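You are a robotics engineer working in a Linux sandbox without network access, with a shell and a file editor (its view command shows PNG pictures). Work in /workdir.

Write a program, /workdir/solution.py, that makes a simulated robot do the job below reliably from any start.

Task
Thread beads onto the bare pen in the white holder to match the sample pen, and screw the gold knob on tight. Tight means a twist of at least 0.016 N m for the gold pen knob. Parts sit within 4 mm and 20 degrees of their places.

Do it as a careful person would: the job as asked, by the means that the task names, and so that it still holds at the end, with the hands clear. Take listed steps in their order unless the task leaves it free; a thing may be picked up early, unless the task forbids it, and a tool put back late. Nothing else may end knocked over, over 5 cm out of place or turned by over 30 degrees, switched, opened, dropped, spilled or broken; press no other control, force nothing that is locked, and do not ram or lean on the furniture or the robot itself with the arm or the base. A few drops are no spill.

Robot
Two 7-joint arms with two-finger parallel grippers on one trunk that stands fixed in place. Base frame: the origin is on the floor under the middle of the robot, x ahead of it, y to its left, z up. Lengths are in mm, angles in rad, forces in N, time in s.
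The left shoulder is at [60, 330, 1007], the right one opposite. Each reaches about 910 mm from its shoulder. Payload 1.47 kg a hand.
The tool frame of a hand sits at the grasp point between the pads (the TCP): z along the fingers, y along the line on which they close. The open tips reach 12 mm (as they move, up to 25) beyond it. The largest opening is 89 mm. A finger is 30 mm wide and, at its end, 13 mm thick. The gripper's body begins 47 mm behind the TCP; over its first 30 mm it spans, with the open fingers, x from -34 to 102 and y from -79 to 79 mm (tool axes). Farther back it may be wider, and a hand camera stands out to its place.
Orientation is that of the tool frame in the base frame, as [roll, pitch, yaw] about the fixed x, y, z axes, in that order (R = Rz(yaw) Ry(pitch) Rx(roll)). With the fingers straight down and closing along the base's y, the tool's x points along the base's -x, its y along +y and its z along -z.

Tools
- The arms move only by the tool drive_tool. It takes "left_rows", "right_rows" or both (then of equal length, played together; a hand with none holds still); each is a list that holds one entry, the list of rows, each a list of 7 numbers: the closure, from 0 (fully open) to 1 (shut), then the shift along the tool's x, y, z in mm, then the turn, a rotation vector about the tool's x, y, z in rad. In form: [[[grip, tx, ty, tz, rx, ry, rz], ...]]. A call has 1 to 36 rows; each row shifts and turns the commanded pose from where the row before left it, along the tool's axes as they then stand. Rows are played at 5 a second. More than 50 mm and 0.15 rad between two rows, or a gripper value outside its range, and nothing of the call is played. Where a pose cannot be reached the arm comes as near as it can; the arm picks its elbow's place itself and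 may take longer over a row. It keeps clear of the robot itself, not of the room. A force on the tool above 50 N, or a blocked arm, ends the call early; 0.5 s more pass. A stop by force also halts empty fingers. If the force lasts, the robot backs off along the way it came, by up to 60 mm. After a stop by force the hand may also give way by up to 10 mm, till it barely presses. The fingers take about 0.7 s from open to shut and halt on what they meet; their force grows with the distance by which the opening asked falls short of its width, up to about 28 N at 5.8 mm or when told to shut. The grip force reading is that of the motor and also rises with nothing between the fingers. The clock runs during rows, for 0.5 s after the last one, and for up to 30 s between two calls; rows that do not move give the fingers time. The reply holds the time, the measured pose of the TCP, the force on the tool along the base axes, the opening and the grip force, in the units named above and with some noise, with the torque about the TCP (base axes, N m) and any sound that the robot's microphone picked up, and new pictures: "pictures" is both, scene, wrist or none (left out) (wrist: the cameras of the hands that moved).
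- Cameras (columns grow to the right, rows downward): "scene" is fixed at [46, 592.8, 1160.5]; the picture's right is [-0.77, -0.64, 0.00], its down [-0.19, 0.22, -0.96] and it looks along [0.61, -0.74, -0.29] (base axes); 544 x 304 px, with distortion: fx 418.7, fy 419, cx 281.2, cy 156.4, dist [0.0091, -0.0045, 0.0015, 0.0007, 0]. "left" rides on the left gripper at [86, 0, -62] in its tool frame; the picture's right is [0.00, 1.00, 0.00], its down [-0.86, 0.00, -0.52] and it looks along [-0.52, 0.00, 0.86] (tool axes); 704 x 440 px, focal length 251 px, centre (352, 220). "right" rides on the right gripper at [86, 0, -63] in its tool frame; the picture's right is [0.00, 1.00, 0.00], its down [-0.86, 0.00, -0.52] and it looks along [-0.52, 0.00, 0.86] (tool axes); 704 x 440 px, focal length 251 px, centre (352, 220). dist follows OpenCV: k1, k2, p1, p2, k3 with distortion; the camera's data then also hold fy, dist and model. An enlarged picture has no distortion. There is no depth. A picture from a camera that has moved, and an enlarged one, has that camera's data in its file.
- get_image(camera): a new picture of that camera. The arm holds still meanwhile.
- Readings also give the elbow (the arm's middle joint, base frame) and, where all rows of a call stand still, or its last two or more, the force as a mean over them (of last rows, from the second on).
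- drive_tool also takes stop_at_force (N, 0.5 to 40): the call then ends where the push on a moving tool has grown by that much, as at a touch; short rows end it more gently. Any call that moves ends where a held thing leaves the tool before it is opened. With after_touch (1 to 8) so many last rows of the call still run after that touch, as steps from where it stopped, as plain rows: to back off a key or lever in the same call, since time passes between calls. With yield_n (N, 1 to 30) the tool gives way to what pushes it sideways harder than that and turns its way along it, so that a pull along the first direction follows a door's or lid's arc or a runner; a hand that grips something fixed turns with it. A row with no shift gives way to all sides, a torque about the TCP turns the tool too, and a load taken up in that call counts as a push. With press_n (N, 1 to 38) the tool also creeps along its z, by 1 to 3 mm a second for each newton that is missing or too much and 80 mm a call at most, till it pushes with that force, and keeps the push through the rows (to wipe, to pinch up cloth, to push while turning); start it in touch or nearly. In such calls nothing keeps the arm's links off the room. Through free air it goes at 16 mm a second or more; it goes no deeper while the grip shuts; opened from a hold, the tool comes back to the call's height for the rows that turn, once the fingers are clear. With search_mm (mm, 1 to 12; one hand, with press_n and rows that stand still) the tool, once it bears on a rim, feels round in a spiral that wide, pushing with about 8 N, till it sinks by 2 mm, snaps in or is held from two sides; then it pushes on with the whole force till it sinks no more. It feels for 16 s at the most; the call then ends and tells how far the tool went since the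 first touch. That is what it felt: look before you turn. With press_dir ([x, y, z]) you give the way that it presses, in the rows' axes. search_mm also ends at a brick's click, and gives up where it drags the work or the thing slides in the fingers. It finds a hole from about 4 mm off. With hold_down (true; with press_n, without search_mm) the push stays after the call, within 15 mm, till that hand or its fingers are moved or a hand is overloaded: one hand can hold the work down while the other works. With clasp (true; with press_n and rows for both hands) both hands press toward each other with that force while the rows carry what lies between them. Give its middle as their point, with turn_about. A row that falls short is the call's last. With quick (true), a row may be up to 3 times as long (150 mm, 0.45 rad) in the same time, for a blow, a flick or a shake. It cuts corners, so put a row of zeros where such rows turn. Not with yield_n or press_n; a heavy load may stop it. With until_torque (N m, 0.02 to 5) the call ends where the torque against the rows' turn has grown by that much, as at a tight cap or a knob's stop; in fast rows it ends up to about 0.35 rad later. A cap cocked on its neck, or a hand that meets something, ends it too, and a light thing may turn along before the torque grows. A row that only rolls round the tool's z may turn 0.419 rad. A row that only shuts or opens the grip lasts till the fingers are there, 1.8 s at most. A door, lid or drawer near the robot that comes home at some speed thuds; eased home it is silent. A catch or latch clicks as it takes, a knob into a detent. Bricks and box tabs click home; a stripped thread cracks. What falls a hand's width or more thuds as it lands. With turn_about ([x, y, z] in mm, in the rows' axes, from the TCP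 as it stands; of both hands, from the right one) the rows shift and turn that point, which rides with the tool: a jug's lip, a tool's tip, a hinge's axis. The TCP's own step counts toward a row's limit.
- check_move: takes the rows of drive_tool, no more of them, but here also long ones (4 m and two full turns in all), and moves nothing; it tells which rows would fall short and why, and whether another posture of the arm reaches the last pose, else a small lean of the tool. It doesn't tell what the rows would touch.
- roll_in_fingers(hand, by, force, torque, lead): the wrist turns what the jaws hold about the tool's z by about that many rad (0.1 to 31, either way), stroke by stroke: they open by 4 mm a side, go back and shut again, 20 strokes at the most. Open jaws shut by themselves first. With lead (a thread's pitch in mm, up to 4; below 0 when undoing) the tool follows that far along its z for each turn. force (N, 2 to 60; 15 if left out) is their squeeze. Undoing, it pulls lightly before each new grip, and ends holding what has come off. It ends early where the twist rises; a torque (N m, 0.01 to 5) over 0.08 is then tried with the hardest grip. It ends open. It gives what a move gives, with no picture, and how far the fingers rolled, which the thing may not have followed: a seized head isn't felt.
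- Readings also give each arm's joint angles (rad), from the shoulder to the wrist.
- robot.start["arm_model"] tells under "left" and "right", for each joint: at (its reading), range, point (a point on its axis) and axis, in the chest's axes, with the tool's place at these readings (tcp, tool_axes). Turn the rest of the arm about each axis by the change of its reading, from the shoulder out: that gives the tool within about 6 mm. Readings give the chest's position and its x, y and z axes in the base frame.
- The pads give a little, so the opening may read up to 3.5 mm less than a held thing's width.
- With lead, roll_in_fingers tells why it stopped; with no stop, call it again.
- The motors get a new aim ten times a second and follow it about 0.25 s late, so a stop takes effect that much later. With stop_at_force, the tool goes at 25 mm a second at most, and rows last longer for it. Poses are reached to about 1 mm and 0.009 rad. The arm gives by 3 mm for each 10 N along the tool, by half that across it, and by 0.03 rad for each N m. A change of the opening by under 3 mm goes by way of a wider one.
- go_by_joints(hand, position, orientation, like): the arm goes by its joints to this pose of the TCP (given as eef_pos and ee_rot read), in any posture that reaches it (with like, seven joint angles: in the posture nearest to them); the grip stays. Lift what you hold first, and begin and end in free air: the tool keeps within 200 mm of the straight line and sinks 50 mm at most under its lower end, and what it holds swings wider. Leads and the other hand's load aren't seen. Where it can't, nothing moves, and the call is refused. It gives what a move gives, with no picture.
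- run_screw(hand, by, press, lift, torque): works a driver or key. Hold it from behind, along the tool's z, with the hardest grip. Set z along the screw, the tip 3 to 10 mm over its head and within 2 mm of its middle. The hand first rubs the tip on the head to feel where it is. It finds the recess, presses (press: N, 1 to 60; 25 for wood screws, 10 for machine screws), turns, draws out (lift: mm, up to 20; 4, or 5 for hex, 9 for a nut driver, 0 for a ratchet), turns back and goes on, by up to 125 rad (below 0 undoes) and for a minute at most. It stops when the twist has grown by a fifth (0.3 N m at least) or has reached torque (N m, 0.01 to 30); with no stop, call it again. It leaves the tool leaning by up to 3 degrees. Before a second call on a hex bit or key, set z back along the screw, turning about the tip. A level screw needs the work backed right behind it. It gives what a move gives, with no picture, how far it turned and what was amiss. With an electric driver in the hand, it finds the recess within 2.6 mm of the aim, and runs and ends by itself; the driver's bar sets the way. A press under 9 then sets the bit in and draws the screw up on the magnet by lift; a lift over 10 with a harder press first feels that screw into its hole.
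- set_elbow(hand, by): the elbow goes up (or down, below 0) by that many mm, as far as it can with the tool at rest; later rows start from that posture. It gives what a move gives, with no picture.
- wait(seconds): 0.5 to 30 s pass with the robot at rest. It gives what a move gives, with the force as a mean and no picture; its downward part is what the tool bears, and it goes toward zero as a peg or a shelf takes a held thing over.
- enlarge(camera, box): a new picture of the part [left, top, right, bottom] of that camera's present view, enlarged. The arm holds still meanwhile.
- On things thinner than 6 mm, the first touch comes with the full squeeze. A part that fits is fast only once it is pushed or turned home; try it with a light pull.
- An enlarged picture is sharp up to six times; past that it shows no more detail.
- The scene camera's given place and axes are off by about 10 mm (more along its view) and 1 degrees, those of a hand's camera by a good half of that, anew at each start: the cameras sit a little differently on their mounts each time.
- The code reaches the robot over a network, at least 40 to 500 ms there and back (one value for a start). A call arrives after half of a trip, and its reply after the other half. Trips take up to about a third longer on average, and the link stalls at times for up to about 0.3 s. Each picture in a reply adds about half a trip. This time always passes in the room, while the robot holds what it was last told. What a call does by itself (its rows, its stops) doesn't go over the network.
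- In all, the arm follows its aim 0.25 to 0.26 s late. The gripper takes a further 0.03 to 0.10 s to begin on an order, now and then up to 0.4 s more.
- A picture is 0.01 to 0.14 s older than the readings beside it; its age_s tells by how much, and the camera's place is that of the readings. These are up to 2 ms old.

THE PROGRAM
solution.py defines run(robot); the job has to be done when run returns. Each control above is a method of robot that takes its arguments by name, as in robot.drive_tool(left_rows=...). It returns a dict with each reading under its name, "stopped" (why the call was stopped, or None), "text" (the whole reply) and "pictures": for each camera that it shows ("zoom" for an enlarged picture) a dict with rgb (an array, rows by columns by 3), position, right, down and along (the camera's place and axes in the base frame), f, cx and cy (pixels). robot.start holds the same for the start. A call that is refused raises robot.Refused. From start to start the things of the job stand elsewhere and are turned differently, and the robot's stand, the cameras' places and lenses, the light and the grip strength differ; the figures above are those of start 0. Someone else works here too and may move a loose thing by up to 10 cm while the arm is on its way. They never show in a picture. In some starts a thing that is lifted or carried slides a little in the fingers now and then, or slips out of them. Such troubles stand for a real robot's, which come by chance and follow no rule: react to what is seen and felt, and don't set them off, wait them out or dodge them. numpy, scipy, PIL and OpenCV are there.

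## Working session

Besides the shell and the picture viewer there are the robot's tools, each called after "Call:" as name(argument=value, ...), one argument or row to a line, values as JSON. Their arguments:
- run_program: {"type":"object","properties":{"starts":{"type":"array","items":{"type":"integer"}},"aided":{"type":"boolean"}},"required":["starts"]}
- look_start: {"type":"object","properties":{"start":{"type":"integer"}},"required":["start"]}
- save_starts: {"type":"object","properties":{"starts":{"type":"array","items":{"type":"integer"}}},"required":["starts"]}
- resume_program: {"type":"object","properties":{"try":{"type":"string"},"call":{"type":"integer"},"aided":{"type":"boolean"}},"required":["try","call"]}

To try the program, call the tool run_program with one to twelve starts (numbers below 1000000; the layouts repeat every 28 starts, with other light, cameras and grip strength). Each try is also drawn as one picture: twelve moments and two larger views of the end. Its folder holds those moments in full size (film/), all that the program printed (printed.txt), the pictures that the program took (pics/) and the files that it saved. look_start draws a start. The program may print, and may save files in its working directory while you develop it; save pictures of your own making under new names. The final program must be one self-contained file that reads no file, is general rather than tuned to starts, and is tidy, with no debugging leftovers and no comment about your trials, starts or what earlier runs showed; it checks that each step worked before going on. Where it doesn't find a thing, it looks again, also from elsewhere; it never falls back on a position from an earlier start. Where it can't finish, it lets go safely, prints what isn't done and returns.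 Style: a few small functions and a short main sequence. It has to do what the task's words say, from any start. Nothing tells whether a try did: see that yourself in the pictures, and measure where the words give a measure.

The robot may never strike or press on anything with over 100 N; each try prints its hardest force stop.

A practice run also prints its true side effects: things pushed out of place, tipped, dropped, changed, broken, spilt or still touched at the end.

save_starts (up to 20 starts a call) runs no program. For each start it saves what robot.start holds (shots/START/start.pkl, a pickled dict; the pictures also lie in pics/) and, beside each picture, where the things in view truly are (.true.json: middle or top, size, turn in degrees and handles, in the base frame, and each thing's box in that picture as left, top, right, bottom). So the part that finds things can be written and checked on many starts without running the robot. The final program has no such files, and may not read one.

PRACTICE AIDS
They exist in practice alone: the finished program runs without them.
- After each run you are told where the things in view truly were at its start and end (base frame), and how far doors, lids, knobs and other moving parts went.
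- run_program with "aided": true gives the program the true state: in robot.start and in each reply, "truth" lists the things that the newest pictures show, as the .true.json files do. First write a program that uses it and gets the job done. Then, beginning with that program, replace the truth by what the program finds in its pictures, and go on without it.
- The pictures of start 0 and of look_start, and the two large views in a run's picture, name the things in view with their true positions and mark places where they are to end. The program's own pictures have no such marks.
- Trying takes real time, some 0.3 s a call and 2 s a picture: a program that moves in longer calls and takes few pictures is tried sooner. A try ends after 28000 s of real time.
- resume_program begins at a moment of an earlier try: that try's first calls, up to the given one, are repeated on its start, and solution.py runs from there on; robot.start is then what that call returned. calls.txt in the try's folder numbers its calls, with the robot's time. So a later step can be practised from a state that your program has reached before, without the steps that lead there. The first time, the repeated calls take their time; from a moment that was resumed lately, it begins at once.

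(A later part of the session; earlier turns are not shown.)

```bash
cd /workdir && cat src/h_task.py
```

```text
# ---------------------------------------------------------------- the job

GAP = 8                             # between a held part and the rod's tip before threading
NUDGES = [0, -1.2, 1.2, -2.4, 2.4]  # where the hole is tried, along the camera's heading
PITCH, THREAD = 0.7, 4.2            # pitch and length of the knob's thread
TIGHT, GENTLE = 0.05, 0.03          # the torque (N m) that the knob is brought to, and the step (rad) near the end
PRESS = 3                           # how much deeper the hand aims while it turns the knob, to keep the holder down


def read_sample(desk):
    """The beads of the sample pen from the bottom up; they have to fill the rod."""
    for _ in range(2):
        for view in islice(desk.views_of(desk.sample.at(110), 45, 50, 2.5), 4):
            order = beads_on(desk.sample, view, TIP_Z - 12)
            if len(set(order)) == len(order) and 3 < TIP_Z - stack_top(order) < 12:
                return order
        desk.survey(pens=True)
    raise GiveUp("the sample pen could not be read")


def find(desk, kind):
    """A close view of a loose part and its pose in that view."""
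    for count, strictness, wider in ((3, 1, 0), (7, 1, 0), (8, 1, 250), (10, 0.87, 0), (10, 0.87, 280), (12, 0.75, 0)):
        if count > 3:
            desk.survey([kind], wider=wider)
        for place in desk.spots[kind][:count]:
            for view in islice(desk.views_of(place, 25, 35, 6), 1):
                if pose := locate(kind, view, place, strictness):
                    desk.spots[kind] = pose.p[None]
                    return view, pose
    raise GiveUp(f"the {kind.name} was not found")


def approach(desk, kind, failed):
    """Bring a hand over a part and look again. Gives the arm, the grasp and the part's pose, or None."""
    sightings = [find(desk, kind)]
    part = at_rest(kind, sightings, desk.board)
    plan = plan_grasp(desk, kind, part, failed)
    for _ in range(3):
        if not plan:
            return drag(desk, kind, part)
        arm, grasp = plan
        failed.append(grasp)
        arm.opening = kind.width + 30
        if not arm.travel(grasp.shifted(PEEK * UP)):
            return None
        view = arm.zoom(part.p)
        if not (pose := locate(kind, view, part.p, 0.7)):
            return None
        sightings.append((view, pose))
        part = at_rest(kind, sightings, desk.board)
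        plan = plan_grasp(desk, kind, part, failed[:-1], stay=arm)
        if plan and plan[0] is arm and angle_between(plan[1].R, grasp.R) < 0.3:
            return *plan, part
    return None


def drag(desk, kind, part):
    """Draw a part that no hand can grip out of its corner with one finger."""
    if not (plan := plan_drag(desk, kind, part)):
        raise GiveUp(f"no hand can reach the {kind.name}")
    arm, start, way, press = plan
    arm.opening = OPEN
    if arm.travel(start.shifted(PEEK * UP)) and arm.land(start):
        arm.feel(arm.aim.shifted(-press * UP), way, range(0, DRAG, 3), force=4 + 2 * press)
        desk.spots[kind] = (part.p + max((arm.pose.p - start.p) @ way - 3, 0) * way)[None]
        arm.move(arm.aim.shifted(3 * UP - 4 * way * (not press)))


def grip(arm, grasp, kind, part):
    """Come down on a part and grip it. Gives its pose in the hand, or None."""
    arm.opening = kind.width + PLAY
    if not arm.land(grasp):
        return None
    arm.set_width(kind.width - 5)
    if not arm.holds(kind):
        arm.set_width(kind.width + PLAY)
        return None
    arm.taken_at = arm.aim
    held = arm.pose.inverse() @ part
    upside_down = kind is not KNOB and held.axis[2] > 0
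    return Pose(held.p * [1, 0, 1], held.R @ rot([np.pi * upside_down, 0, 0]))


def set_down(arm, pose):
    """Set what the hand holds down with the hand at this pose, or else straight below where it is."""
    if arm.taken_at and arm.width > arm.opening + 1.5:
        if arm.travel(pose.shifted(PEEK * UP)):
            arm.land(pose)
        else:
            arm.feel(arm.aim, -UP, [arm.aim.p[2] - TABLE])
        arm.set_width(arm.width + PLAY)
    arm.taken_at = None


def pick(desk, kind, failed):
    """Take a part in a way that lets it be threaded. Gives the arm and the part's pose in its hand."""
    for _ in range(8):
        if not (over := approach(desk, kind, failed)):
            continue
        arm, grasp, part = over
        if not (held := grip(arm, grasp, kind, part)):
            continue
        if np.isfinite(rod_efforts(desk, arm, held).min()):
            return arm, held
        _, spot = plan_set_down(desk, arm, kind, held) or (arm, grasp)
        set_down(arm, spot)
        desk.spots[kind] = (spot @ held).p[None]
        failed.clear()
    raise GiveUp(f"the {kind.name} could not be picked up")


def find_tip(desk, arm, kind, held):
    """Carry a part over the bare pen and set the pen's place by its tip. Gives a hand pose there, or None."""
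    for attempt in range(5):
        efforts = rod_efforts(desk, arm, held)
        if not np.isfinite(efforts.min()):
            break
        p, R = round_rod(desk.pen, held, TIP_Z + 25)
        i = np.argmin(efforts + 2 * attempt * rng.random(len(p)))
        over, aside = Pose(arm.lifted(p[i], R[i]), R[i]), R[i, :, 1]
        views = []
        for go, side in ((arm.travel, -50), (arm.move, 50)):
            if not (go(arm.drawn_in(over.shifted(side * aside + 35 * np.cross(aside, UP)))) and arm.holds(kind)):
                break
            views.append(arm.zoom(desk.pen.at(TIP_Z)))
        if not arm.holds(kind):
            return None
        if len(views) == 2 and (tip := rod_tip(views, desk.pen)) is not None:
            desk.pen = desk.pen.shifted(tip - desk.pen.at(TIP_Z))
            return over
        if len(views) == 2 and attempt % 2:
            desk.survey(pens=True)
    return None


def on_axis(hand, pen, held, height):
    """The pose nearest to that of the hand which has the held part upright on the pen's axis."""
    R = turn_onto(hand.R @ held.axis, pen.axis) @ hand.R
    return Pose(pen.at(height) - R @ held.p, R)


def line_ups(desk, kind):
    """Fetch a part and line it up over the rod, again and again until the caller is content.

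    Yields the arm and the hand pose at which the part's lower end is level with the tip."""
    level, failed = TIP_Z + kind.shape.height / 2, []
    for _ in range(6):
        arm, held = pick(desk, kind, failed)
        nudges = list(NUDGES)
        for _ in range(7):
            if not (nudges and (over := find_tip(desk, arm, kind, held))):
                break
            arm.move(over, on_axis(over, desk.pen, held, level + GAP))
            if not arm.holds(kind):
                break
            guess = arm.pose @ held
            seen = arm.pose.inverse() @ follow(kind, arm.zoom(guess.p, 5), guess)
            note('held', held.p, held.axis, 'seen', seen.p, seen.axis)
            if seen.axis @ held.axis < 0.99:    # it has turned in the fingers
                held = seen
                continue
            start = on_axis(arm.aim, desk.pen, seen, level)
            start = start.shifted(nudges.pop(0) * np.cross(start.R[:, 1], desk.pen.axis))
            arm.move(start.shifted(5 * desk.pen.axis))
            if not arm.holds(kind):
                break
            yield arm, start
            if not arm.taken_at:
                break
            arm.move(start.shifted(GAP * desk.pen.axis), step=8)
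        set_down(arm, arm.taken_at)
    raise GiveUp(f"the {kind.name} could not be put on the rod")


def release(arm, kind, pen):
    """Let go of a part on the rod and draw the hand up along the pen."""
    arm.set_width(kind.width + PLAY)
    arm.taken_at = None
    arm.move(arm.aim.shifted(45 * pen.axis), step=23)


def carries(desk, kind):
    """Whether the bare pen shows this bead on top of those threaded before."""
    views = islice(desk.views_of(desk.pen.at(110), 45, 50, 2.5), 4)
    return any(kind in beads_on(desk.pen, view, stack_top(desk.threaded + [kind]))[-2:] for view in views)


def thread_bead(desk, kind):
    depth = min(kind.shape.height + 15, TIP_Z - stack_top(desk.threaded) - 4)
    for arm, start in line_ups(desk, kind):
        arm.feel(start, -desk.pen.axis, np.r_[-3:5:1.2, np.linspace(7, depth, 6)], force=3.5)
        note('depth', (start.p - arm.pose.p) @ desk.pen.axis, depth)
        if (start.p - arm.pose.p) @ desk.pen.axis > 7 or not arm.holds(kind):
            release(arm, kind, desk.pen)
            if carries(desk, kind):
                break
    desk.threaded.append(kind)
    del desk.spots[kind]


def arc(knob, hand, angle, step, press=0.0):
    """The poses of a hand that turns clockwise about the knob's axis, down its thread and so much deeper."""
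    local = knob.inverse() @ hand
    return [knob @ Pose(-(press + PITCH * turn / (2 * np.pi)) * UP, rot(-turn * UP)) @ local
            for turn in np.linspace(0, angle, int(abs(angle) / step) + 2)]


def turn_between(before, after, axis, period=2 * np.pi):
    """How far something has turned clockwise about an axis."""
    return (rotvec(before.R @ after.R.T) @ axis + 0.4) % period - 0.4


def start_knob(desk):
    """Set the knob on the rod and turn it till a light pull no longer lifts it off."""
    for arm, start in line_ups(desk, KNOB):
        pen, own_load = desk.pen, arm.load()
        if arm.feel(start, -pen.axis, np.r_[-3:6:0.7]):
            continue
        note('knob depth', (start.p - arm.pose.p) @ pen.axis)
        arm.move(*arc(pen, arm.aim, 0.2, 0.05))
        seated = arm.aim
        caught = not arm.feel(seated, pen.axis, np.r_[0.6:6:0.6], force=3) or arm.load() > own_load + 2
        note('caught', caught, own_load)
        if caught and arm.holds(KNOB):
            arm.move(seated.shifted(0.7 * pen.axis))
            return release(arm, KNOB, pen)


def knob_grips(desk):
    """Take hold of the knob for one stroke after the other, each time where the pen is seen to stand.

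    Yields the arm, the angle through which it can turn and the step (rad) at which it does so smoothly."""
    for _ in range(4):
        knob = Pose(desk.pen.at(KNOB_Z), desk.pen.R)
        arm, first, sweep = plan_strokes(desk, knob)
        step = 0.3 / (1 + 3.5 * length(first.axis + knob.axis))
        grasp, last = knob.inverse() @ first, arc(knob, first, sweep, step)[-1]
        arm.opening = WIDE
        ready = arm.travel(last.shifted(22 * knob.axis)) and arm.feel(last, knob.axis, (4, 2, 0))
        while ready:
            views = [arm.zoom(desk.pen.at(110), 2)]
            arm.move(*arc(knob, first, turn_between(first, arm.aim, knob.axis), 2 * step)[::-1], quick=True)
            if not (pen := track(desk.pen, views + [arm.zoom(desk.pen.at(110), 2)])):
                break
            desk.pen, knob = pen, Pose(pen.at(KNOB_Z), turn_onto(knob.axis, pen.axis) @ knob.R)
            first = knob @ grasp
            arm.move(first)
            arm.set_width(KNOB.width - 7)
            if ready := arm.holds(KNOB):
                yield arm, sweep, step
            arm.set_width(WIDE)
            knob = Pose(desk.pen.at(KNOB_Z), knob.R)
            first = knob @ grasp
        desk.survey(pens=True)


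def twist(arm, pen, angle, step, torque):
    """Turn the gripped knob clockwise. False if it stopped the hand with this torque."""
    way = arc(pen, arm.aim, angle, step, PRESS)
    return arm.move(*way, way[-1].shifted(PRESS * pen.axis), quick=step > GENTLE, until_torque=torque)


def put_back(arm, pen, angle, step, shift):
    """Lift the pen a little by its tight knob and set it down shifted, and turned anticlockwise by this angle."""
    first = arm.aim
    arm.set_width(WIDE)
    arm.move(*arc(pen, first, angle, 2 * step), quick=True)
    arm.set_width(KNOB.width - 7)
    arm.feel(arm.aim, pen.axis, [11], force=10)
    arm.move(*arc(pen, first, angle, 0.05, -11)[::-1], first.shifted(11 * pen.axis + shift), step=4)
    arm.feel(first.shifted(shift), pen.axis, np.r_[10:-2:-1])
    twist(arm, pen.shifted(shift), 0.2, GENTLE, TIGHT)


def tighten_knob(desk, stood):
    """Turn the knob down its thread, then gently on until it keeps stopping the hand or taking the holder along.

    Past the thread's end a weak grip may slip instead. The holder is left about as it stood."""
    to_go, askew, stops = 2 * np.pi * THREAD / PITCH - 1.5, 0.0, 0
    before, turned, gentle, free = stood, 0.0, False, True
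    for arm, sweep, step in islice(knob_grips(desk), 80):
        pen, hand = desk.pen, arm.aim
        along, shift = turn_between(before, pen, pen.axis, np.pi / 2), (stood.p - pen.p) * (1 - UP)
        to_go, askew = to_go - max(turned - along, 0), askew + along
        stops = stops + 1 if gentle and (not free or along > 0.6 * turned) else stops * (to_go < -1.8)
        note('stroke', 'turned', turned, 'along', along, 'to_go', to_go, 'askew', askew, 'free', free, 'firm', stops, 'shift', length(shift))
        if stops >= (2 if turned - along < 0.1 or to_go < -2.2 else 4):
            if askew > 0.3 or length(shift) > 35:
                put_back(arm, pen, np.clip(askew + 0.1, 0, sweep), step, shift * (length(shift) > 25))
            return release(arm, KNOB, pen)
        if gentle := to_go < 0.2:
            free = twist(arm, pen, min(sweep, 0.3 if stops else 0.7), GENTLE, TIGHT)
        else:
            free = twist(arm, pen, min(sweep, to_go), step, 4 * TIGHT)
        before, turned = pen, turn_between(hand, arm.pose, pen.axis)
    raise GiveUp("the knob did not come tight")


def run(robot):
    desk = Desk(robot)
    left_to_do = "threading the beads and screwing the knob on"
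    try:
        desk.survey(BEADS + [KNOB], pens=True)
        for kind in read_sample(desk):
            thread_bead(desk, kind)
        left_to_do, stood = "screwing the knob on", desk.pen
        start_knob(desk)
        tighten_knob(desk, stood)
    except (GiveUp, robot.Refused) as reason:
        print(f"Not done: {left_to_do} ({reason}).")
    for arm in desk.arms:
        set_down(arm, arm.taken_at)
        if arm.opening < KNOB.width:
            arm.set_width(KNOB.width + PLAY)
        arm.park()
```

```bash
cd /workdir && cat src/f_arm.py src/g_plan.py
```

```text
# ---------------------------------------------------------------- the arms

OPEN = 88.9                     # the gripper's largest opening
CLEAR = 952.0                   # a height at which the hand passes over the pens
EYE = np.array([86, 0, -62])    # the camera in the tool frame
NEAREST, FARTHEST = 260, 638    # usable distances from a shoulder to its wrist
PEEK = 55                       # height over a grasp from which the part is looked at once more
LIMB = 55                       # radius of wrist and forearm


def hand_boxes(opening):
    """Low and high corners of boxes that cover the hand's +y half: pad, finger, links, knuckle, body, camera."""
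    y, tip = opening / 2, 25 - max(opening - 20, 0) ** 2 / 365
    return np.array([[[-15, y - 2, tip - 40], [15, y + 6, tip]], [[-8, y, tip - 40], [8, y + 13, tip - 6]],
                     [[-14, y, -45], [14, y + 31, tip - 40]], [[-7, 0, -87], [7, 86, -43]],
                     [[-28, 0, -90], [28, 50, -46]], [[-38, 0, -200], [38, 50, -90]],
                     [[-57, 0, -120], [0, 17, -80]], [[0, 0, -125], [108, 13, -65]]])


def box_points(boxes, count=2):
    """Points of both halves of these boxes of the hand; `count` of them along each edge in x."""
    half = np.vstack([grid(np.linspace(*box[:, 0], count), box[:, 1], box[:, 2]) for box in boxes])
    return np.vstack([half, half * [1, -1, 1]])


class Arm:
    """One arm. `pose` is where its hand reads to be, `aim` where it was last told to be."""

    def __init__(self, robot, side):
        self.robot, self.side, self.sign = robot, side, 1 if side == "left" else -1
        self.shoulder = np.array([60, 330 * self.sign, 1007])
        self.rest = Pose(np.array([380, 480 * self.sign, 1080]), lean(0, 10))
        self.opening = OPEN     # what the fingers are told with the next rows
        self.read(robot.start)
        self.first_pose = self.pose
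        self.mount = self.grey = self.other = self.taken_at = None

    def read(self, reply, aim=None):
        self.pose = Pose(np.array(reply[f"{self.side}_eef_pos"]),
                         Rotation.from_euler("xyz", reply[f"{self.side}_ee_rot"]).as_matrix())
        self.width = reply[f"{self.side}_grip_width"]
        aim = aim or self.pose
        self.aim = Pose(self.pose.p + np.clip(aim.p - self.pose.p, -0.7, 0.7),
                        self.pose.R @ rot(np.clip(rotvec(self.pose.R.T @ aim.R), -0.0045, 0.0045)))

    # -- reach and room; these take many hand poses at once

    def wrist(self, p, R):
        flange, along = p - 247 * R[..., 2], R[..., 2]
        return flange + 76 * unit(np.cross(along, np.cross(self.shoulder - flange, along)))

    def stretch(self, p, R):
        return length(self.wrist(p, R) - self.shoulder)

    def bearings(self, p, R):
        """The direction from the shoulder to the wrist, and the hand's heading against it."""
        outward = (self.wrist(p, R) - self.shoulder) @ [1, 1j, 0]
        return np.angle(outward), np.angle(R[..., 1] @ [1j, -1, 0] / outward)

    def fold(self, p, R):
        """How much steeper the hand points than the forearm. Well below zero the wrist may flip over."""
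        reach = self.wrist(p, R) - self.shoulder
        forearm = np.arccos(np.minimum(length(reach) / 650, 1)) - np.arcsin(unit(reach)[..., 2]) + 0.15
        return np.arctan2(-R[..., 2, 2], (R[..., 2] * unit(reach * (1 - UP))).sum(-1)) - forearm

    def lifted(self, p, R, level=CLEAR):
        lowest = np.minimum(p[..., 2] + (R[..., 2, :] @ box_points(hand_boxes(30)).T).min(-1), self.wrist(p, R)[..., 2] - LIMB)
        return p + np.maximum(level - lowest, 0)[..., None] * UP

    def room(self, p, R, balls, opening):
        """The least gap between the balls and the hand or forearm, as a share of the gap that is wished for."""
        local = (balls[:, :3] - p[:, None]) @ R
        local[..., 1] = abs(local[..., 1])
        gaps = [(box_distance(local, *box) - balls[:, 3]) / (4 if box[1, 2] > 0 else 10) for box in hand_boxes(opening)]
        wrist = self.wrist(p, R)
        bend = np.sqrt(np.maximum(325 ** 2 - self.stretch(p, R) ** 2 / 4, 0))
        elbow = (wrist + self.shoulder) / 2 + 0.6 * bend[:, None] * UP
        gaps += [(length(balls[:, :3] - point[:, None]) - balls[:, 3] - LIMB) / 20
                 for point in (p - 230 * R[..., 2], *np.linspace(wrist, elbow, 7))]
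        return np.min(gaps, (0, 2))

    def effort(self, p, R, balls, opening):
        """How hard each pose is to come down to among the balls; infinite where it cannot be done."""
        stretch = np.array([self.stretch(p, R), self.stretch(self.lifted(p, R), R)])
        roll = abs(self.bearings(p, R)[1])
        lowest = p[:, 2] + (R[:, 2] @ box_points(hand_boxes(opening)[2:]).T).min(1)
        within = (stretch.min(0) > NEAREST) & (stretch.max(0) < FARTHEST) & (roll < 2.7) & (lowest > BOARD + 10)
        room = np.zeros(len(p))
        room[within] = self.room(p[within], R[within], balls, opening)
        strains = [(1 - room) * 4.5, roll / 1.2, (stretch.max(0) - 570) / 25, -(self.fold(p, R) + 0.05) / 0.15]
        return np.where(room > 0.25, (np.maximum(strains, 0) ** 2).sum(0), np.inf)

    # -- moving

    def play(self, rows, goal, **limits):
        """Play rows that lead to the goal. False if the hand was stopped or fell short."""
        start, way = self.aim.p, unit(goal.p - self.aim.p)
        rows = [[float(np.clip(1 - self.opening / OPEN, 0, 1)), *map(float, row)] for row in rows]
        for first in range(0, len(rows), 36):
            reply = self.robot.drive_tool(**{f"{self.side}_rows": [rows[first:first + 36]]}, **limits)
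            self.read(reply, goal)
            if reply["stopped"]:
                self.read(reply, Pose(start + way * ((self.pose.p - start) @ way), self.pose.R))
                return False
        return length(self.pose.p - goal.p) < 5 and angle_between(self.pose.R, goal.R) < 0.05

    def move(self, *goals, step=35, **limits):
        """Go in straight lines through the goals."""
        rows = []
        for start, goal in zip((self.aim, *goals), goals):
            change = start.inverse() @ goal
            turn = rotvec(change.R)
            count = int(max(length(change.p) / step, length(turn) / (0.44 if limits.get("quick") else 0.14)) + 0.99)
            rows += [[*rot(-turn * k / count) @ change.p / count, *turn / count] for k in range(count)]
        return not rows or self.play(rows, goals[-1], **limits)

    def feel(self, start, way, distances, force=2.5):
        """Go slowly to these distances from a pose along a way. False if the hand met something."""
        return self.move(*[start.shifted(distance * way) for distance in distances], step=4.5, stop_at_force=force)

    def land(self, pose):
        """Come down to a pose from above, the last stretch by feel. False if something is in the way."""
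        self.move(pose.shifted(PEEK * UP), pose.shifted(22 * UP))
        if not self.feel(pose, UP, (8, 5, 3, 2, 1, 0)):
            if self.pose.p[2] > pose.p[2] + 2.5:
                return False
            self.move(self.aim.shifted(0.7 * UP))
        return True

    def set_width(self, width):
        self.opening = width
        self.play([[0] * 6], self.aim)

    def holds(self, kind):
        return abs(self.width - kind.width) < 3.3

    def load(self):
        """The mean downward force on the hand."""
        return -self.robot.wait(seconds=1)[f"{self.side}_force"][2]

    def drawn_in(self, pose):
        """The pose, moved toward the shoulder if the arm would be stretched there."""
        while self.stretch(pose.p, pose.R) > FARTHEST - 18:
            pose = pose.shifted(10 * unit((self.shoulder - pose.p) * (1 - UP)))
        return pose

    def way_up(self, pose):
        """The pose lifted over the pens, and a higher one from which the arm may swing by its joints."""
        low, high = (Pose(self.lifted(pose.p, pose.R, level), pose.R) for level in (CLEAR, CLEAR + 45))
        return low, self.drawn_in(high)

    def swing(self, goal):
        """Rise, swing over the pens by the joints (or, with a part, in a line) and come down. False if it fails."""
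        self.move(*self.way_up(self.aim))
        low, high = self.way_up(goal)
        outward, roll = self.bearings(high.p, high.R)
        try:
            self.robot.go_by_joints(
                hand=self.side, position=high.p.tolist(), orientation=Rotation.from_matrix(high.R).as_euler("xyz").tolist(),
                like=[float(-self.sign * outward), 0, 0, 1.5, 0, 0.8, float(self.sign * roll)])
            self.read(self.robot.wait(seconds=0.5), high)
        except self.robot.Refused:
            if not (self.taken_at and abs(roll - self.bearings(self.aim.p, self.aim.R)[1]) < 2.5 and self.move(high)):
                return False
        return length(high.p - goal.p) < 1 or self.move(low, goal)

    def park(self):
        return length(self.pose.p - self.rest.p) < 10 or self.swing(self.rest)

    def travel(self, goal):
        """Swing to the goal with the other arm out of the way; by way of the rest pose if need be."""
        return self.other.park() and (self.swing(goal) or self.park() and self.swing(goal))

    # -- seeing

    def picture(self, box):
        return self.robot.enlarge(camera=self.side, box=[int(edge) for edge in box])["pictures"]["zoom"]

    def zoom(self, point, factor=6):
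        """An enlarged view round a point."""
        first = self.robot.start["pictures"][self.side]
        pixel = Camera(first, self.mount).pixels((self.first_pose @ self.pose.inverse() @ Pose(point)).p)
        size = np.array(first["rgb"].shape[1::-1])
        corner = np.clip(pixel - size / factor / 2, 0, size - size / factor).round()
        return View(self.picture(np.r_[corner, corner + (size / factor).round()]), self.mount, self.grey)


# ---------------------------------------------------------------- the desk and where the hands go on it

# Hand poses (x, y, z, heading, tilt) from which the left camera sees the table; the right one's are mirrored.
SURVEY = [(500, 220, 1060, -10, 35), (620, 340, 1050, -75, 42), (680, 170, 1040, -60, 20),
          (560, 40, 1050, 15, 22), (470, 60, 1050, -25, 45)]
PLAY = 12       # the fingers come down this much wider than a part
WIDE = 50       # their opening between two strokes on the knob
TILTS = [-90, -20, -10, *range(0, 56, 5), 65, 75, 90]   # of a hand against a hole (degrees)
SIDES = [-12.4, -11, -8, -4, 0, 4, 8, 11, 12.4]         # of a part from the pads' middle
DRAG = 55       # how far a part that no hand can grip is drawn
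DETOUR = 16     # the effort at which it pays to set a part aside and take it anew


def stack_top(beads):
    return COLLAR_Z + sum(kind.shape.height for kind in beads)


class Desk:
    """The two arms and what is known of the things on the desk."""

    def __init__(self, robot):
        self.arms = left, right = Arm(robot, "left"), Arm(robot, "right")
        left.other, right.other = right, left
        self.threaded, self.spots = [], {}
        self.board = self.pen = self.sample = None

    def overviews(self, wider):
        """Views of the table, each time from slightly other places. The first ones calibrate the cameras."""
        views = []
        for arm in self.arms:
            pictures = []
            for x, y, z, heading, tilt in SURVEY:
                aside = 0 if arm.mount is None else wider + rng.uniform(-25, 25)
                if arm.travel(Pose(np.array([x, arm.sign * (y + aside), z]), lean(arm.sign * heading, tilt))):
                    pictures.append(arm.picture([100, 0, 604, 315]))
            if len(pictures) < 3:
                raise GiveUp(f"the {arm.side} hand cannot look over the table")
            if arm.mount is None:
                arm.mount, arm.grey = calibrate(pictures), table_grey(pictures)
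            views += [View(picture, arm.mount, arm.grey) for picture in pictures]
        return views

    def survey(self, kinds=(), pens=False, wider=0):
        """Look for these kinds of parts afresh; if asked, also for the board and the pens, or farther to the sides."""
        views = self.overviews(wider)
        if pens:
            self.board = find_board(views)
            self.pen, self.sample = find_pens(views, stack_top(self.threaded))
        tops = [TopView(views, support + 7, wider) for support in (TABLE, BOARD) if kinds]
        self.spots.update({kind: spots(kind, views, tops, self.board, 220 + wider) for kind in kinds})

    def obstacles(self, but=None):
        parts = [[*places[0], kind.shape.radius + 1] for kind, places in self.spots.items() if kind is not but]
        return np.vstack([pen_balls(self.pen, stack_top(self.threaded)), pen_balls(self.sample), *parts])

    def hidden(self, point, eyes):
        """For each eye: whether a pen stands between it and the point."""
        offs = np.array([pen.at(z) - point for pen in (self.pen, self.sample) for z in range(30, 190, 10)])
        offs = offs[length(offs[:, :2]) > 40]
        return length(np.cross(unit(eyes - point)[:, None], offs)).min(1) < 20

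    def views_of(self, point, slant, tilt, factor):
        """Views of a point from above, slanting by so many degrees; each is taken from another side."""
        headings = np.arange(-120, 121, 30)
        R = lean(headings, tilt)
        away = rot(np.radians(headings)[:, None] * UP) @ [-np.tan(np.radians(slant)), 0, 1]
        eyes = point + away * (1020 + (R[0] @ EYE)[2] - point[2])
        p = eyes - R @ EYE
        costs = np.array([arm.effort(p, R, self.obstacles(), OPEN) + 9 * self.hidden(point, eyes)
                          + length(arm.pose.p - point) / 200 for arm in self.arms])
        for which, i in zip(*np.unravel_index(np.argsort(costs, None), costs.shape)):
            arm = self.arms[which]
            if np.isfinite(costs[which, i]) and arm.travel(Pose(p[i], R[i])):
                yield arm.zoom(point, factor)


def round_rod(pen, held, height):
    """Hand poses in steps of 10 degrees round a pen that bring a held part onto its axis at this height."""
    R = pen.R @ rot(np.radians(np.arange(0, 360, 10))[:, None] * UP) @ held.R.T
    return pen.at(height) - R @ held.p, R


def rod_efforts(desk, arm, held):
    """How hard it is to thread a held part from each side. The camera has to see it from above."""
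    p, R = round_rod(desk.pen, held, TIP_Z - 15)
    in_sight = held.axis[2] < -0.15 and held.axis[0] > -0.45 and abs(held.axis[1]) < 0.3
    return arm.effort(p, R, pen_balls(desk.sample), 34) + (0 if in_sight else np.inf)


def in_hand(tilt):
    """A part's pose in a hand that leans by so much against its hole, with the TCP on the hole's axis."""
    R = lean(0, tilt).T
    return Pose(-R[:, 2] * 11 / max(abs(R[0, 2]), 11 / 19), R)


def underside(kind, part):
    return part.p[2] + (kind.shape.points @ part.R[2]).min()


def grasps(kind, part, board):
    """Hand poses on a part with the pads just clear of the ground.

    Gives p, R, the tilt against the hole, the margin for error and whether the pads close on corners."""
    across = kind.first + 90 + np.arange(0, 360, 30 if kind.grips == 6 else 360 / kind.grips)
    heading, flip, tilt, side = grid(across, [0] if kind is KNOB else [0, 180], TILTS, SIDES).T
    R = part.R @ lean(heading, tilt + flip)
    if abs(kind.shape.height - kind.width) < 2.5:   # it can be fetched from any side, to be set down and taken anew
        turn, slope, offset = grid(range(0, 360, 10), [0, 15, 30, 45, 55], SIDES).T
        R = np.r_[R, lean(np.angle(part.axis @ [1, 1j, 0], deg=True) + turn, slope)]
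        tilt, side = np.r_[tilt, 0 * turn + 90], np.r_[side, offset]
    keep = (R[:, 2, 2] < -0.55) & (abs(R[:, 2, 1]) < 0.5)
    R, tilt, side = R[keep], tilt[keep], side[keep]
    p = part.p - side[:, None] * R[..., 0] - 18 * R[..., 2]
    tips = box_points(hand_boxes(kind.width + PLAY)[:2], 9) @ R.transpose(0, 2, 1)
    for _ in range(2):
        points = p[:, None] + tips
        ground = np.maximum(np.where(off_board(board, points) > 1.5, TABLE, BOARD), underside(kind, part))
        p = p + R[..., 2] * (np.maximum(ground + 1 - points[..., 2], 0).max(1) / R[:, 2, 2])[:, None]
    points = p[:, None] + tips
    from_edge = np.where(points[..., 2] < BOARD, off_board(board, points), np.inf).min(1)
    hold = np.min([25 - ((part.p - p) * R[..., 2]).sum(1), 15 - abs(side), from_edge + 1.5], 0)
    return p, R, tilt, hold, np.ptp(kind.shape.points @ part.R.T @ R[..., 1].T, axis=0) > kind.width + 1.5


def cheapest(arms, costs, p, R):
    """The arm and the pose with the least cost, or None. There is a row of costs for each arm."""
    which, i = np.unravel_index(np.argmin(costs), np.shape(costs))
    note('   cheapest', np.min(costs), which)
    return (arms[which], Pose(p[i], R[i])) if np.isfinite(np.min(costs)) else None


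def plan_grasp(desk, kind, part, failed, stay=None):
    """The arm and hand pose that suit both taking the part and threading it, or None.

    Grasps like the failed ones are shunned, and those near the present pose of the arm `stay` are liked."""
    p, R, tilt, hold, corners = grasps(kind, part, desk.board)
    costs = 2 * np.maximum(6 - hold, 0) ** 1.3 + abs(tilt - 10) / 15 + 5 * abs(R[:, 2, 1]) + 7 * corners
    costs = np.where(hold > np.where(corners | (kind.grips == 36), 2.5, 0.5), costs, np.inf)
    costs += 6 * desk.hidden(part.p, p + R @ EYE + PEEK * UP) + abs(((part.p - p) * R[..., 0]).sum(1)) / 8
    costs += sum(4 * (R[..., 1] @ grasp.R[:, 1]) ** 10 + 6 * (length(p - grasp.p) < 2.5) for grasp in failed)
    totals = []
    for arm in desk.arms:
        at_rod = np.array([min(rod_efforts(desk, arm, in_hand(angle)).min(), DETOUR) for angle in TILTS])
        total = costs + at_rod[np.searchsorted(TILTS, tilt)]
        if stay:
            total += 4 * (angle_between(R, stay.pose.R) if arm is stay else 2)
        usable = np.isfinite(total)
        total[usable] += arm.effort(p[usable], R[usable], desk.obstacles(but=kind), kind.width + PLAY)
        totals.append(total)
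    if len(p): which, i = np.unravel_index(np.argmin(totals), np.shape(totals)); note('plan', kind.name, which, 'cost', np.min(totals), 'tilt', tilt[i], 'hold', hold[i], 'held', R[i].T @ (part.p - p[i]), 'roll', desk.arms[which].bearings(p[i], R[i])[1])
    return cheapest(desk.arms, totals, p, R) if len(p) else None


def crowding(desk, kind, places, axes=UP):
    """How poor these places are for a part: near things or the board's edge, or far or facing away from the arm."""
    balls = desk.obstacles(but=kind)
    gaps = length(places[:, None, :2] - balls[:, :2]) - balls[:, 3]
    from_edge = abs((abs((places - desk.board.p) @ desk.board.R)[:, :2] - BOARD_HALF).max(1))
    home = min((arm.shoulder for arm in desk.arms), key=lambda point: length(point - desk.pen.p)) - places
    far = np.min([length(arm.shoulder - places) for arm in desk.arms], 0)
    return (15 * np.exp(-gaps / np.where(balls[:, 2] > BOARD + 15, 50, 20)).max(1) + 10 * np.exp(-from_edge / 15)
            + length(home) / 40 + np.maximum(far - 720, 0) / 5 - 8 * (axes * unit(home)).sum(-1))


def plan_set_down(desk, arm, kind, held):
    """The hand pose that sets a held part down on a free spot of the board, lying as it did."""
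    part = arm.taken_at @ held
    x, y, turn = grid(range(-70, 71, 20), range(-140, 141, 20), np.radians(range(-150, 181, 30))).T
    places = desk.board.p + np.c_[x, y, 0 * x + part.p[2] - underside(kind, part)] @ desk.board.R.T
    R = rot(turn[:, None] * UP) @ arm.taken_at.R
    p = places - R @ held.p
    costs = arm.effort(p, R, desk.obstacles(but=kind), kind.width + PLAY) + crowding(desk, kind, places, R @ held.axis)
    return cheapest([arm], [costs], p, R)


def plan_drag(desk, kind, part):
    """How to draw a part into the open with one finger of the open hand, set beside it or pressed on its top.

    Gives the arm, its first pose, the way and how far (mm) to press down, or None."""
    points = part.p + kind.shape.points @ part.R.T
    ground, top = points[:, 2].min(), points[points[:, 2] > points[:, 2].max() - 1].mean(0)
    heading, tilt, side, turn = grid(range(0, 360, 10), [0, 8, 16, 25, 35, 45, 55], [-1, 1], range(-45, 360, 45)).T
    R, beside = lean(heading, tilt), turn < 0
    inward = side[:, None] * R[..., 1]
    way = (rot(np.radians(np.maximum(turn, 0))[:, None] * UP) @ inward[..., None])[..., 0]
    flank = np.r_[part.p[:2], ground + 1] - 4 * np.cross(R[..., 1], UP) - (kind.shape.radius + 3) * inward
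    p = np.where(beside[:, None], flank, top - 3 * UP + 3 * inward) + OPEN / 2 * inward - R @ [-15, 0, 12]
    tips = p[:, None] + box_points(hand_boxes(OPEN)[:1], 5) @ R.transpose(0, 2, 1)
    swept = np.hstack([tips, tips + DRAG * way[:, None]])
    low = np.where(swept[..., 2] < BOARD + 0.5, off_board(desk.board, swept), np.inf).min(1) < 2
    climbs = (ground < BOARD - 1) & (off_board(desk.board, part.p + (DRAG + 10) * way) < 5)
    costs = sum(crowding(desk, kind, part.p + k * way) for k in (DRAG / 3, DRAG)) / 2 + 25 * ~beside
    totals = np.tile(np.where(low | climbs, np.inf, costs), (2, 1))
    for (arm, total), k in product(zip(desk.arms, totals), (0, DRAG / 2, DRAG)):
        ok = np.isfinite(total)
        total[ok] += arm.effort(p[ok] + k * way[ok], R[ok], desk.obstacles(but=kind), OPEN) / 2
    plan, i = cheapest(desk.arms, totals, p, R), totals.min(0).argmin()
    return plan and (*plan, way[i], 0 if beside[i] else 1.5)


def plan_strokes(desk, knob):
    """The arm, its first pose on the knob and the angle (rad) through which it can turn the knob at a time."""
    options = []
    for arm, tilt in product(desk.arms, range(0, 61, 5)):
        p, R = round_rod(knob, in_hand(tilt), 0)
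        effort = arm.effort(p, R, pen_balls(desk.sample), WIDE)
        for first, steps in product(range(36), range(2, 25)):
            cost = effort[first - np.arange(steps + 1)].max() + 150 / steps + tilt / 6
            options.append((cost, arm, Pose(p[first], R[first]), np.radians(10 * steps)))
    cost, *plan = min(options, key=lambda option: option[0])
    note('strokes', cost, plan[0].side, plan[2], np.degrees(np.arccos(min(1, -plan[1].axis @ knob.axis))))
    if not np.isfinite(cost):
        raise GiveUp("no hand can turn the knob")
    return plan
```

```bash
cd /workdir && cat src/a_geo.py src/b_shapes.py src/c_view.py
```

```text
"""Thread beads onto the bare pen in the order of the sample pen and screw the gold knob on."""
from dataclasses import dataclass, field
from itertools import combinations, groupby, islice, product

import cv2
import numpy as np
from scipy.spatial.transform import Rotation

TABLE, BOARD = 750.0, 758.0             # heights of the table and of the bead board on it
UP = np.array([0.0, 0.0, 1.0])
rng = np.random.default_rng(0)


class GiveUp(Exception):
    """The job cannot be carried on."""


# ---------------------------------------------------------------- geometry

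def length(v):
    return np.linalg.norm(v, axis=-1)


def unit(v):
    return v / (length(v)[..., None] + 1e-12)


def rot(vector):
    return Rotation.from_rotvec(vector).as_matrix()


def rotvec(matrix):
    return Rotation.from_matrix(matrix).as_rotvec()


def angle_between(a, b):
    return length(rotvec(a @ b.T))


def turn_onto(a, b):
    """The smallest rotation that takes direction a to direction b."""
    across = np.cross(a, b)
    return rot(unit(across) * np.arctan2(length(across), a @ b))


def grid(*axes):
    """All combinations of the values on the axes, one in each row."""
    return np.stack(np.meshgrid(*axes, indexing="ij"), -1).reshape(-1, len(axes)).astype(float)


def lean(heading, tilt):
    """Hand pointing down, its camera toward the heading and its fingers leaning that way (degrees)."""
    heading, tilt = (np.radians(angle)[..., None] for angle in (heading, tilt))
    return rot(heading * UP) @ rot(tilt * [0, -1, 0]) @ np.diag([1.0, -1, -1])


@dataclass
class Pose:
    p: np.ndarray
    R: np.ndarray = field(default_factory=lambda: np.eye(3))

    @property
    def axis(self):
        return self.R[:, 2]

    def __matmul__(self, other):
        return Pose(self.p + self.R @ other.p, self.R @ other.R)

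    def inverse(self):
        return Pose(-self.R.T @ self.p, self.R.T)

    def shifted(self, by):
        return Pose(self.p + by, self.R)

    def at(self, height):
        return self.p + height * self.axis


def box_distance(points, low, high):
    return length(np.maximum(np.maximum(low - points, points - high), 0))


# ---------------------------------------------------------------- the things of the job

class Shape:
    """A mesh swept round z. The profile runs from the bottom to the top as (radius, z, follows the outline)."""

    def __init__(self, profile, outline=(1.0,) * 36, step=2.0, hollow=True):
        profile, outline = np.array(profile, float), np.array(outline)
        nodes = np.vstack([np.linspace(a, b, int(abs(b[1] - a[1]) / step) + 1, endpoint=False)
                           for a, b in zip(profile, profile[1:])] + [profile[-1]])
        ring = np.exp(2j * np.pi * np.arange(len(outline)) / len(outline))
        flat = nodes[:, :1] * (1 + nodes[:, 2:] * (outline - 1)) * ring
        corner = np.dstack([flat.real, flat.imag, nodes[:, 1:2] + 0 * outline])
        beside = np.roll(corner, -1, 1)
        normal = unit(np.cross(beside[:-1] - corner[1:], beside[1:] - corner[:-1]))
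        pairs = [(corner[1:-1], corner[:-1]), (beside[1:-1], corner[1:]),
                 (normal[:-1], normal), (normal[1:], np.roll(normal, 1, 1))]
        start, end, n1, n2 = (np.vstack([part.reshape(-1, 3) for part in pair]) for pair in pairs)
        bend = (n1 * n2).sum(1)
        convex = (bend < 0.9999) & ((np.cross(n1, n2) * (end - start)).sum(1) < 0)
        hole = hollow & (length(start[:, :2]) < 3.5) & (length(end[:, :2]) < 3.5)
        n1[hole] = n2[hole] = np.sign(start[hole, 2:]) * UP
        convex[hole] = bend[hole] < 0.8
        self.ends = np.stack([start, end], 1)[convex]
        self.sides = n1[convex], n2[convex]
        self.crease = bend[convex] < 0.8
        self.points = corner.reshape(-1, 3)
        self.height = np.ptp(profile[:, 1])
        self.radius = abs(flat).max()


def bead(rim, outline=(1.0,) * 36):
    """A bead with a countersunk hole; rim lists (radius, z) of its upper half from the waist to the top."""
    top = rim[-1][1]
    upper = [(r, z, 1) for r, z in rim] + [(3.4, top, 0), (2.3, top - 1.3, 0), (0.1, top - 1.3, 0)]
    return Shape([(r, -z, s) for r, z, s in upper[::-1] if z] + upper, outline)


def barrel(waist, end, top):
    """A bead whose side is an arc of an ellipse."""
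    return bead([(np.sqrt(waist ** 2 + (end ** 2 - waist ** 2) * k ** 2), k * top) for k in np.linspace(0, 1, 6)])


def polygon(sides, rounding):
    angle = (np.arange(48) * 2 * np.pi / 48 + np.pi / sides) % (2 * np.pi / sides) - np.pi / sides
    return np.minimum(1 / np.cos(angle), rounding)


@dataclass(eq=False)
class Kind:
    name: str
    shape: Shape
    colour: tuple       # log of red, green and blue against the grey of the table
    width: float        # between the pads
    grips: int = 36     # evenly spread directions from its x axis along which the pads can close on it
    first: float = 0.0  # angle of the first of them (degrees)


CUBE = bead([(6.4, 5.7), (5.7, 6.5)], polygon(4, 1.32))
BALL = barrel(8.4, 5.2, 7)
BEADS = [
    Kind("blue hexagon bead", bead([(7.9, 5), (7.5, 5.5)], polygon(6, 1.13)), (-0.87, -0.37, 0.04), 16, 6),
    Kind("white round bead", barrel(7.4, 4.5, 6), (0.15, 0.11, 0.04), 14),
    Kind("purple flower bead", bead([(11.2, 3.7), (10.2, 4.5)], [1, .98, .92, .83, .77, .83, .92, .98] * 6),
         (-0.37, -0.74, -0.09), 19.5, 6, 30),
    Kind("green cube bead", CUBE, (-0.83, -0.17, -0.5), 13, 4),
    Kind("red barrel bead", barrel(7.3, 6.5, 6.5), (-0.03, -1.19, -1.18), 14),
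    Kind("yellow star bead", bead([(11.6, 4), (10.9, 4.5)], [1, .92, .82, .71, .64, .71, .82, .92] * 5),
         (0.25, 0.04, -1.19), 20.5, 10),
    Kind("pink round bead", BALL, (0.13, -0.48, -0.25), 16),
    Kind("black round bead", BALL, (-1.27, -1.31, -1.32), 16),
    Kind("orange cube bead", CUBE, (0.08, -0.55, -1.33), 13, 4),
]
KNOB = Kind("gold knob", Shape([(0.1, -7.3, 0), (2.3, -7.3, 0), (3.4, -8.5, 0), (5.8, -8.5, 0), (8, -5, 0),
                                (8, 3.9, 0), (4.5, 8.5, 0), (0.1, 8.5, 0)]), (0.11, -0.09, -0.62), 16)

# A pen's frame lies under the middle of its holder.
COLLAR_Z, TIP_Z = 83.5, 172.0           # where the first bead rests and where the rod ends
KNOB_Z = 177.0                          # the middle of the knob, half way down its thread
FULL = 178.0                            # how high beads and knob fill a finished pen
ROD_END = Shape([(1.4, -12, 0), (1.4, -1, 0), (0.7, 0, 0), (0.1, 0, 0)], hollow=False)
PAST_ROD = Shape([(1.4, 2, 0), (1.4, 10, 0)], hollow=False)
HOLDER = [(30, 0, 1), (34.3, 0, 1), (34.3, 22.7, 1), (20.2, 22.7, 0), (20.2, 44, 0)]
BARREL = [(6.3, 44, 0), (6.3, 80, 0), (5.8, 80, 0), (5.8, COLLAR_Z, 0)]
BOARD_HALF = np.array([100, 175])


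def pen_shape(filled, holder=True):
    """A pen with beads up to a height, with or without its holder."""
    beads = [(8, COLLAR_Z, 0), (8, filled, 0)] if filled > COLLAR_Z else []
    rod = [(1.4, filled, 0), (1.4, TIP_Z - 1, 0), (0.7, TIP_Z, 0)] if filled < TIP_Z else [(4, filled + 4, 0)]
    return Shape(HOLDER * holder + BARREL + beads + rod, polygon(4, 1.42)[::2], 6, False)


FINISHED_PEN = pen_shape(FULL)


def off_board(board, points, rim=0):
    """How far outside the board's outline, less a rim, the points lie."""
    return box_distance(((points - board.p) @ board.R)[..., :2], rim - BOARD_HALF, BOARD_HALF - rim)


def pen_balls(pen, filled=TIP_Z + 10):
    """Balls (x, y, z, radius) that cover a pen with beads up to a height, and its holder with the thumb screw."""
    rim = np.linspace(-31, 31, 11)
    balls = np.vstack([grid(rim, [-31, 31], [19.4], [4]), grid([-31, 31], rim, [19.4], [4]), [0, 0, 30, 24],
                       grid([-26, 26], [0], [33], [7]), grid([0], [-26, 26], [33], [7]),
                       grid([0], [0], range(50, 84, 6), [7]), grid([0], [0], np.arange(92, filled, 7), [12]),
                       grid([0], [0], np.arange(TIP_Z - 2, filled, -5), [3])])
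    return np.c_[pen.p + balls[:, :3] @ pen.R.T, balls[:, 3]]


# ---------------------------------------------------------------- pictures

class Camera:
    """The camera of a picture, corrected by its mount's shift and turn."""

    def __init__(self, picture, mount):
        axes = np.array([picture["right"], picture["down"], picture["along"]]).T
        self.eye = np.array(picture["position"]) + axes @ mount[:3]
        self.axes = axes @ rot(mount[3:] / 250)
        self.f = picture["f"]
        self.centre = np.array([picture["cx"], picture["cy"]]) - 0.5

    def pixels(self, points):
        local = (points - self.eye) @ self.axes
        return self.centre + self.f * local[..., :2] / np.maximum(local[..., 2:], 1)

    def rays(self, pixels):
        return np.c_[(pixels - self.centre) / self.f, np.ones(len(pixels))] @ self.axes.T


class View(Camera):
    """A picture as the log of its colours against the grey of the table."""

    def __init__(self, picture, mount=np.zeros(6), grey=np.zeros(3)):
        super().__init__(picture, mount)
        self.light = np.log(cv2.GaussianBlur(picture["rgb"].astype(np.float32), (0, 0), 0.7) + 6) - np.float32(grey)
        self.edge_maps = {}

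    def edges(self, blur):
        if blur not in self.edge_maps:
            self.edge_maps[blur] = cv2.GaussianBlur(edge_field(self.light), (0, 0), blur)
        return self.edge_maps[blur]


def tint(light):
    return light - light.mean(-1, keepdims=True)


def likeness(light, colour):
    """From 0 to 1: how much each pixel looks like the colour. Its brightness counts little."""
    seen, wanted = tint(light), tint(np.float32(colour))
    strength = np.clip(seen @ wanted / (wanted @ wanted), 0.75, 1.25)[..., None]
    off_tint = length(seen - strength * wanted) / (0.05 + 0.07 * length(wanted))
    off_brightness = (light.mean(-1) - np.float32(np.mean(colour))) / (0.55 + 2 * length(wanted))
    return np.exp(-0.5 * (off_tint ** 2 + off_brightness ** 2))


def edge_field(light):
    """Strength (0 to 1) and direction of the edges, as a vector at twice the edge's angle."""
    layers = np.dstack([light.mean(2), 2 * tint(light)])
    dx, dy = (cv2.Sobel(layers, -1, *order, scale=1 / 8) for order in ((1, 0), (0, 1)))
    xx, yy, xy = ((a * b).sum(2) for a, b in ((dx, dx), (dy, dy), (dx, dy)))
    strength = np.sqrt(xx + yy) + 1e-6
    return np.dstack([yy - xx, -2 * xy]) / (strength * (strength + 0.06))[..., None]


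def table_grey(pictures):
    """The commonest colour in the pictures."""
    light = np.vstack([View(picture).light[::4, ::4].reshape(-1, 3) for picture in pictures])
    grey = np.median(light, 0)
    for _ in range(8):
        grey = np.average(light, 0, np.exp(-(length(tint(light - grey)) / 0.08) ** 2))
    return grey


def sample(image, pixels, outside=0.0):
    """The image's values at any array of pixel positions."""
    flat = pixels.reshape(-1, 2)
    table = np.resize(flat.astype(np.float32), (len(flat) // 512 + 1, 512, 2))
    values = cv2.remap(image, table, None, cv2.INTER_LINEAR, borderValue=(outside,) * 4)
    return values.reshape(-1, *image.shape[2:])[:len(flat)].reshape(*pixels.shape[:-1], *image.shape[2:])


def table_points(step, height, wider=0):
    """A level grid over the part of the table in front of the robot, wider by so much on each side."""
    x, y = np.arange(380, 935, step), np.arange(-450 - wider, 450 + wider, step)
    return grid(x, y, [height]).reshape(len(x), len(y), 3)


def matched_pixels(views):
    """For each pair of views, the pixels at which both show the same speck of the table."""
    sift, found = cv2.SIFT_create(1500, contrastThreshold=0.015), []
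    plane = table_points(0.7, BOARD)
    for view in views:
        grey = sample(np.exp(view.light.mean(2)) - 6, view.pixels(plane))
        keys, marks = sift.detectAndCompute(np.uint8(np.clip(grey, 0, 255)), None)
        found.append((plane[0, 0] + 0.7 * np.array([[k.pt[1], k.pt[0], 0] for k in keys]), marks))
    matches = []
    for (i, (p, a)), (j, (q, b)) in combinations(enumerate(found), 2):
        good = [(p[m.queryIdx], q[m.trainIdx]) for m, n in cv2.BFMatcher().knnMatch(a, b, k=2)
                if m.distance < 0.7 * n.distance and length(p[m.queryIdx] - q[m.trainIdx]) < 45]
        if good:
            good = rng.permutation(good)[:150]
            matches.append((i, j, views[i].pixels(good[:, 0]), views[j].pixels(good[:, 1])))
    return matches


def calibrate(pictures):
    """The camera's mount for which the lines of sight of matched specks meet."""
    matches = matched_pixels([View(picture) for picture in pictures])

    def misses(mount):
        views = [Camera(picture, mount) for picture in pictures]
        eye, base, a, b = (np.vstack(column) for column in zip(*[
            (views[i].eye + 0 * u[:, :1], views[j].eye - views[i].eye + 0 * u[:, :1],
             unit(views[i].rays(u)), unit(views[j].rays(v))) for i, j, u, v in matches]))
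        across = np.cross(a, b)
        specks = eye + a * ((np.cross(base, b) * across).sum(1) / length(across) ** 2)[:, None]
        spread = np.hypot(length(np.cross(base, a)), length(np.cross(base, b)))
        return np.r_[350 * (across * base).sum(1) / spread, 0.15 * (specks[:, 2] - BOARD)]

    mount = np.zeros(6)
    for scale in (5, 3, 2, 1, 0.5, 0.3, 0.2, 0.2):
        miss = misses(mount)
        slope = np.array([misses(mount + 1e-3 * step) - miss for step in np.eye(6)]).T / 1e-3
        weight = 1 / (1 + (miss / scale) ** 2)
        mount = mount - np.linalg.solve(slope.T @ (slope * weight[:, None]) + 1e-3 * np.eye(6), slope.T @ (weight * miss))
    return mount
```

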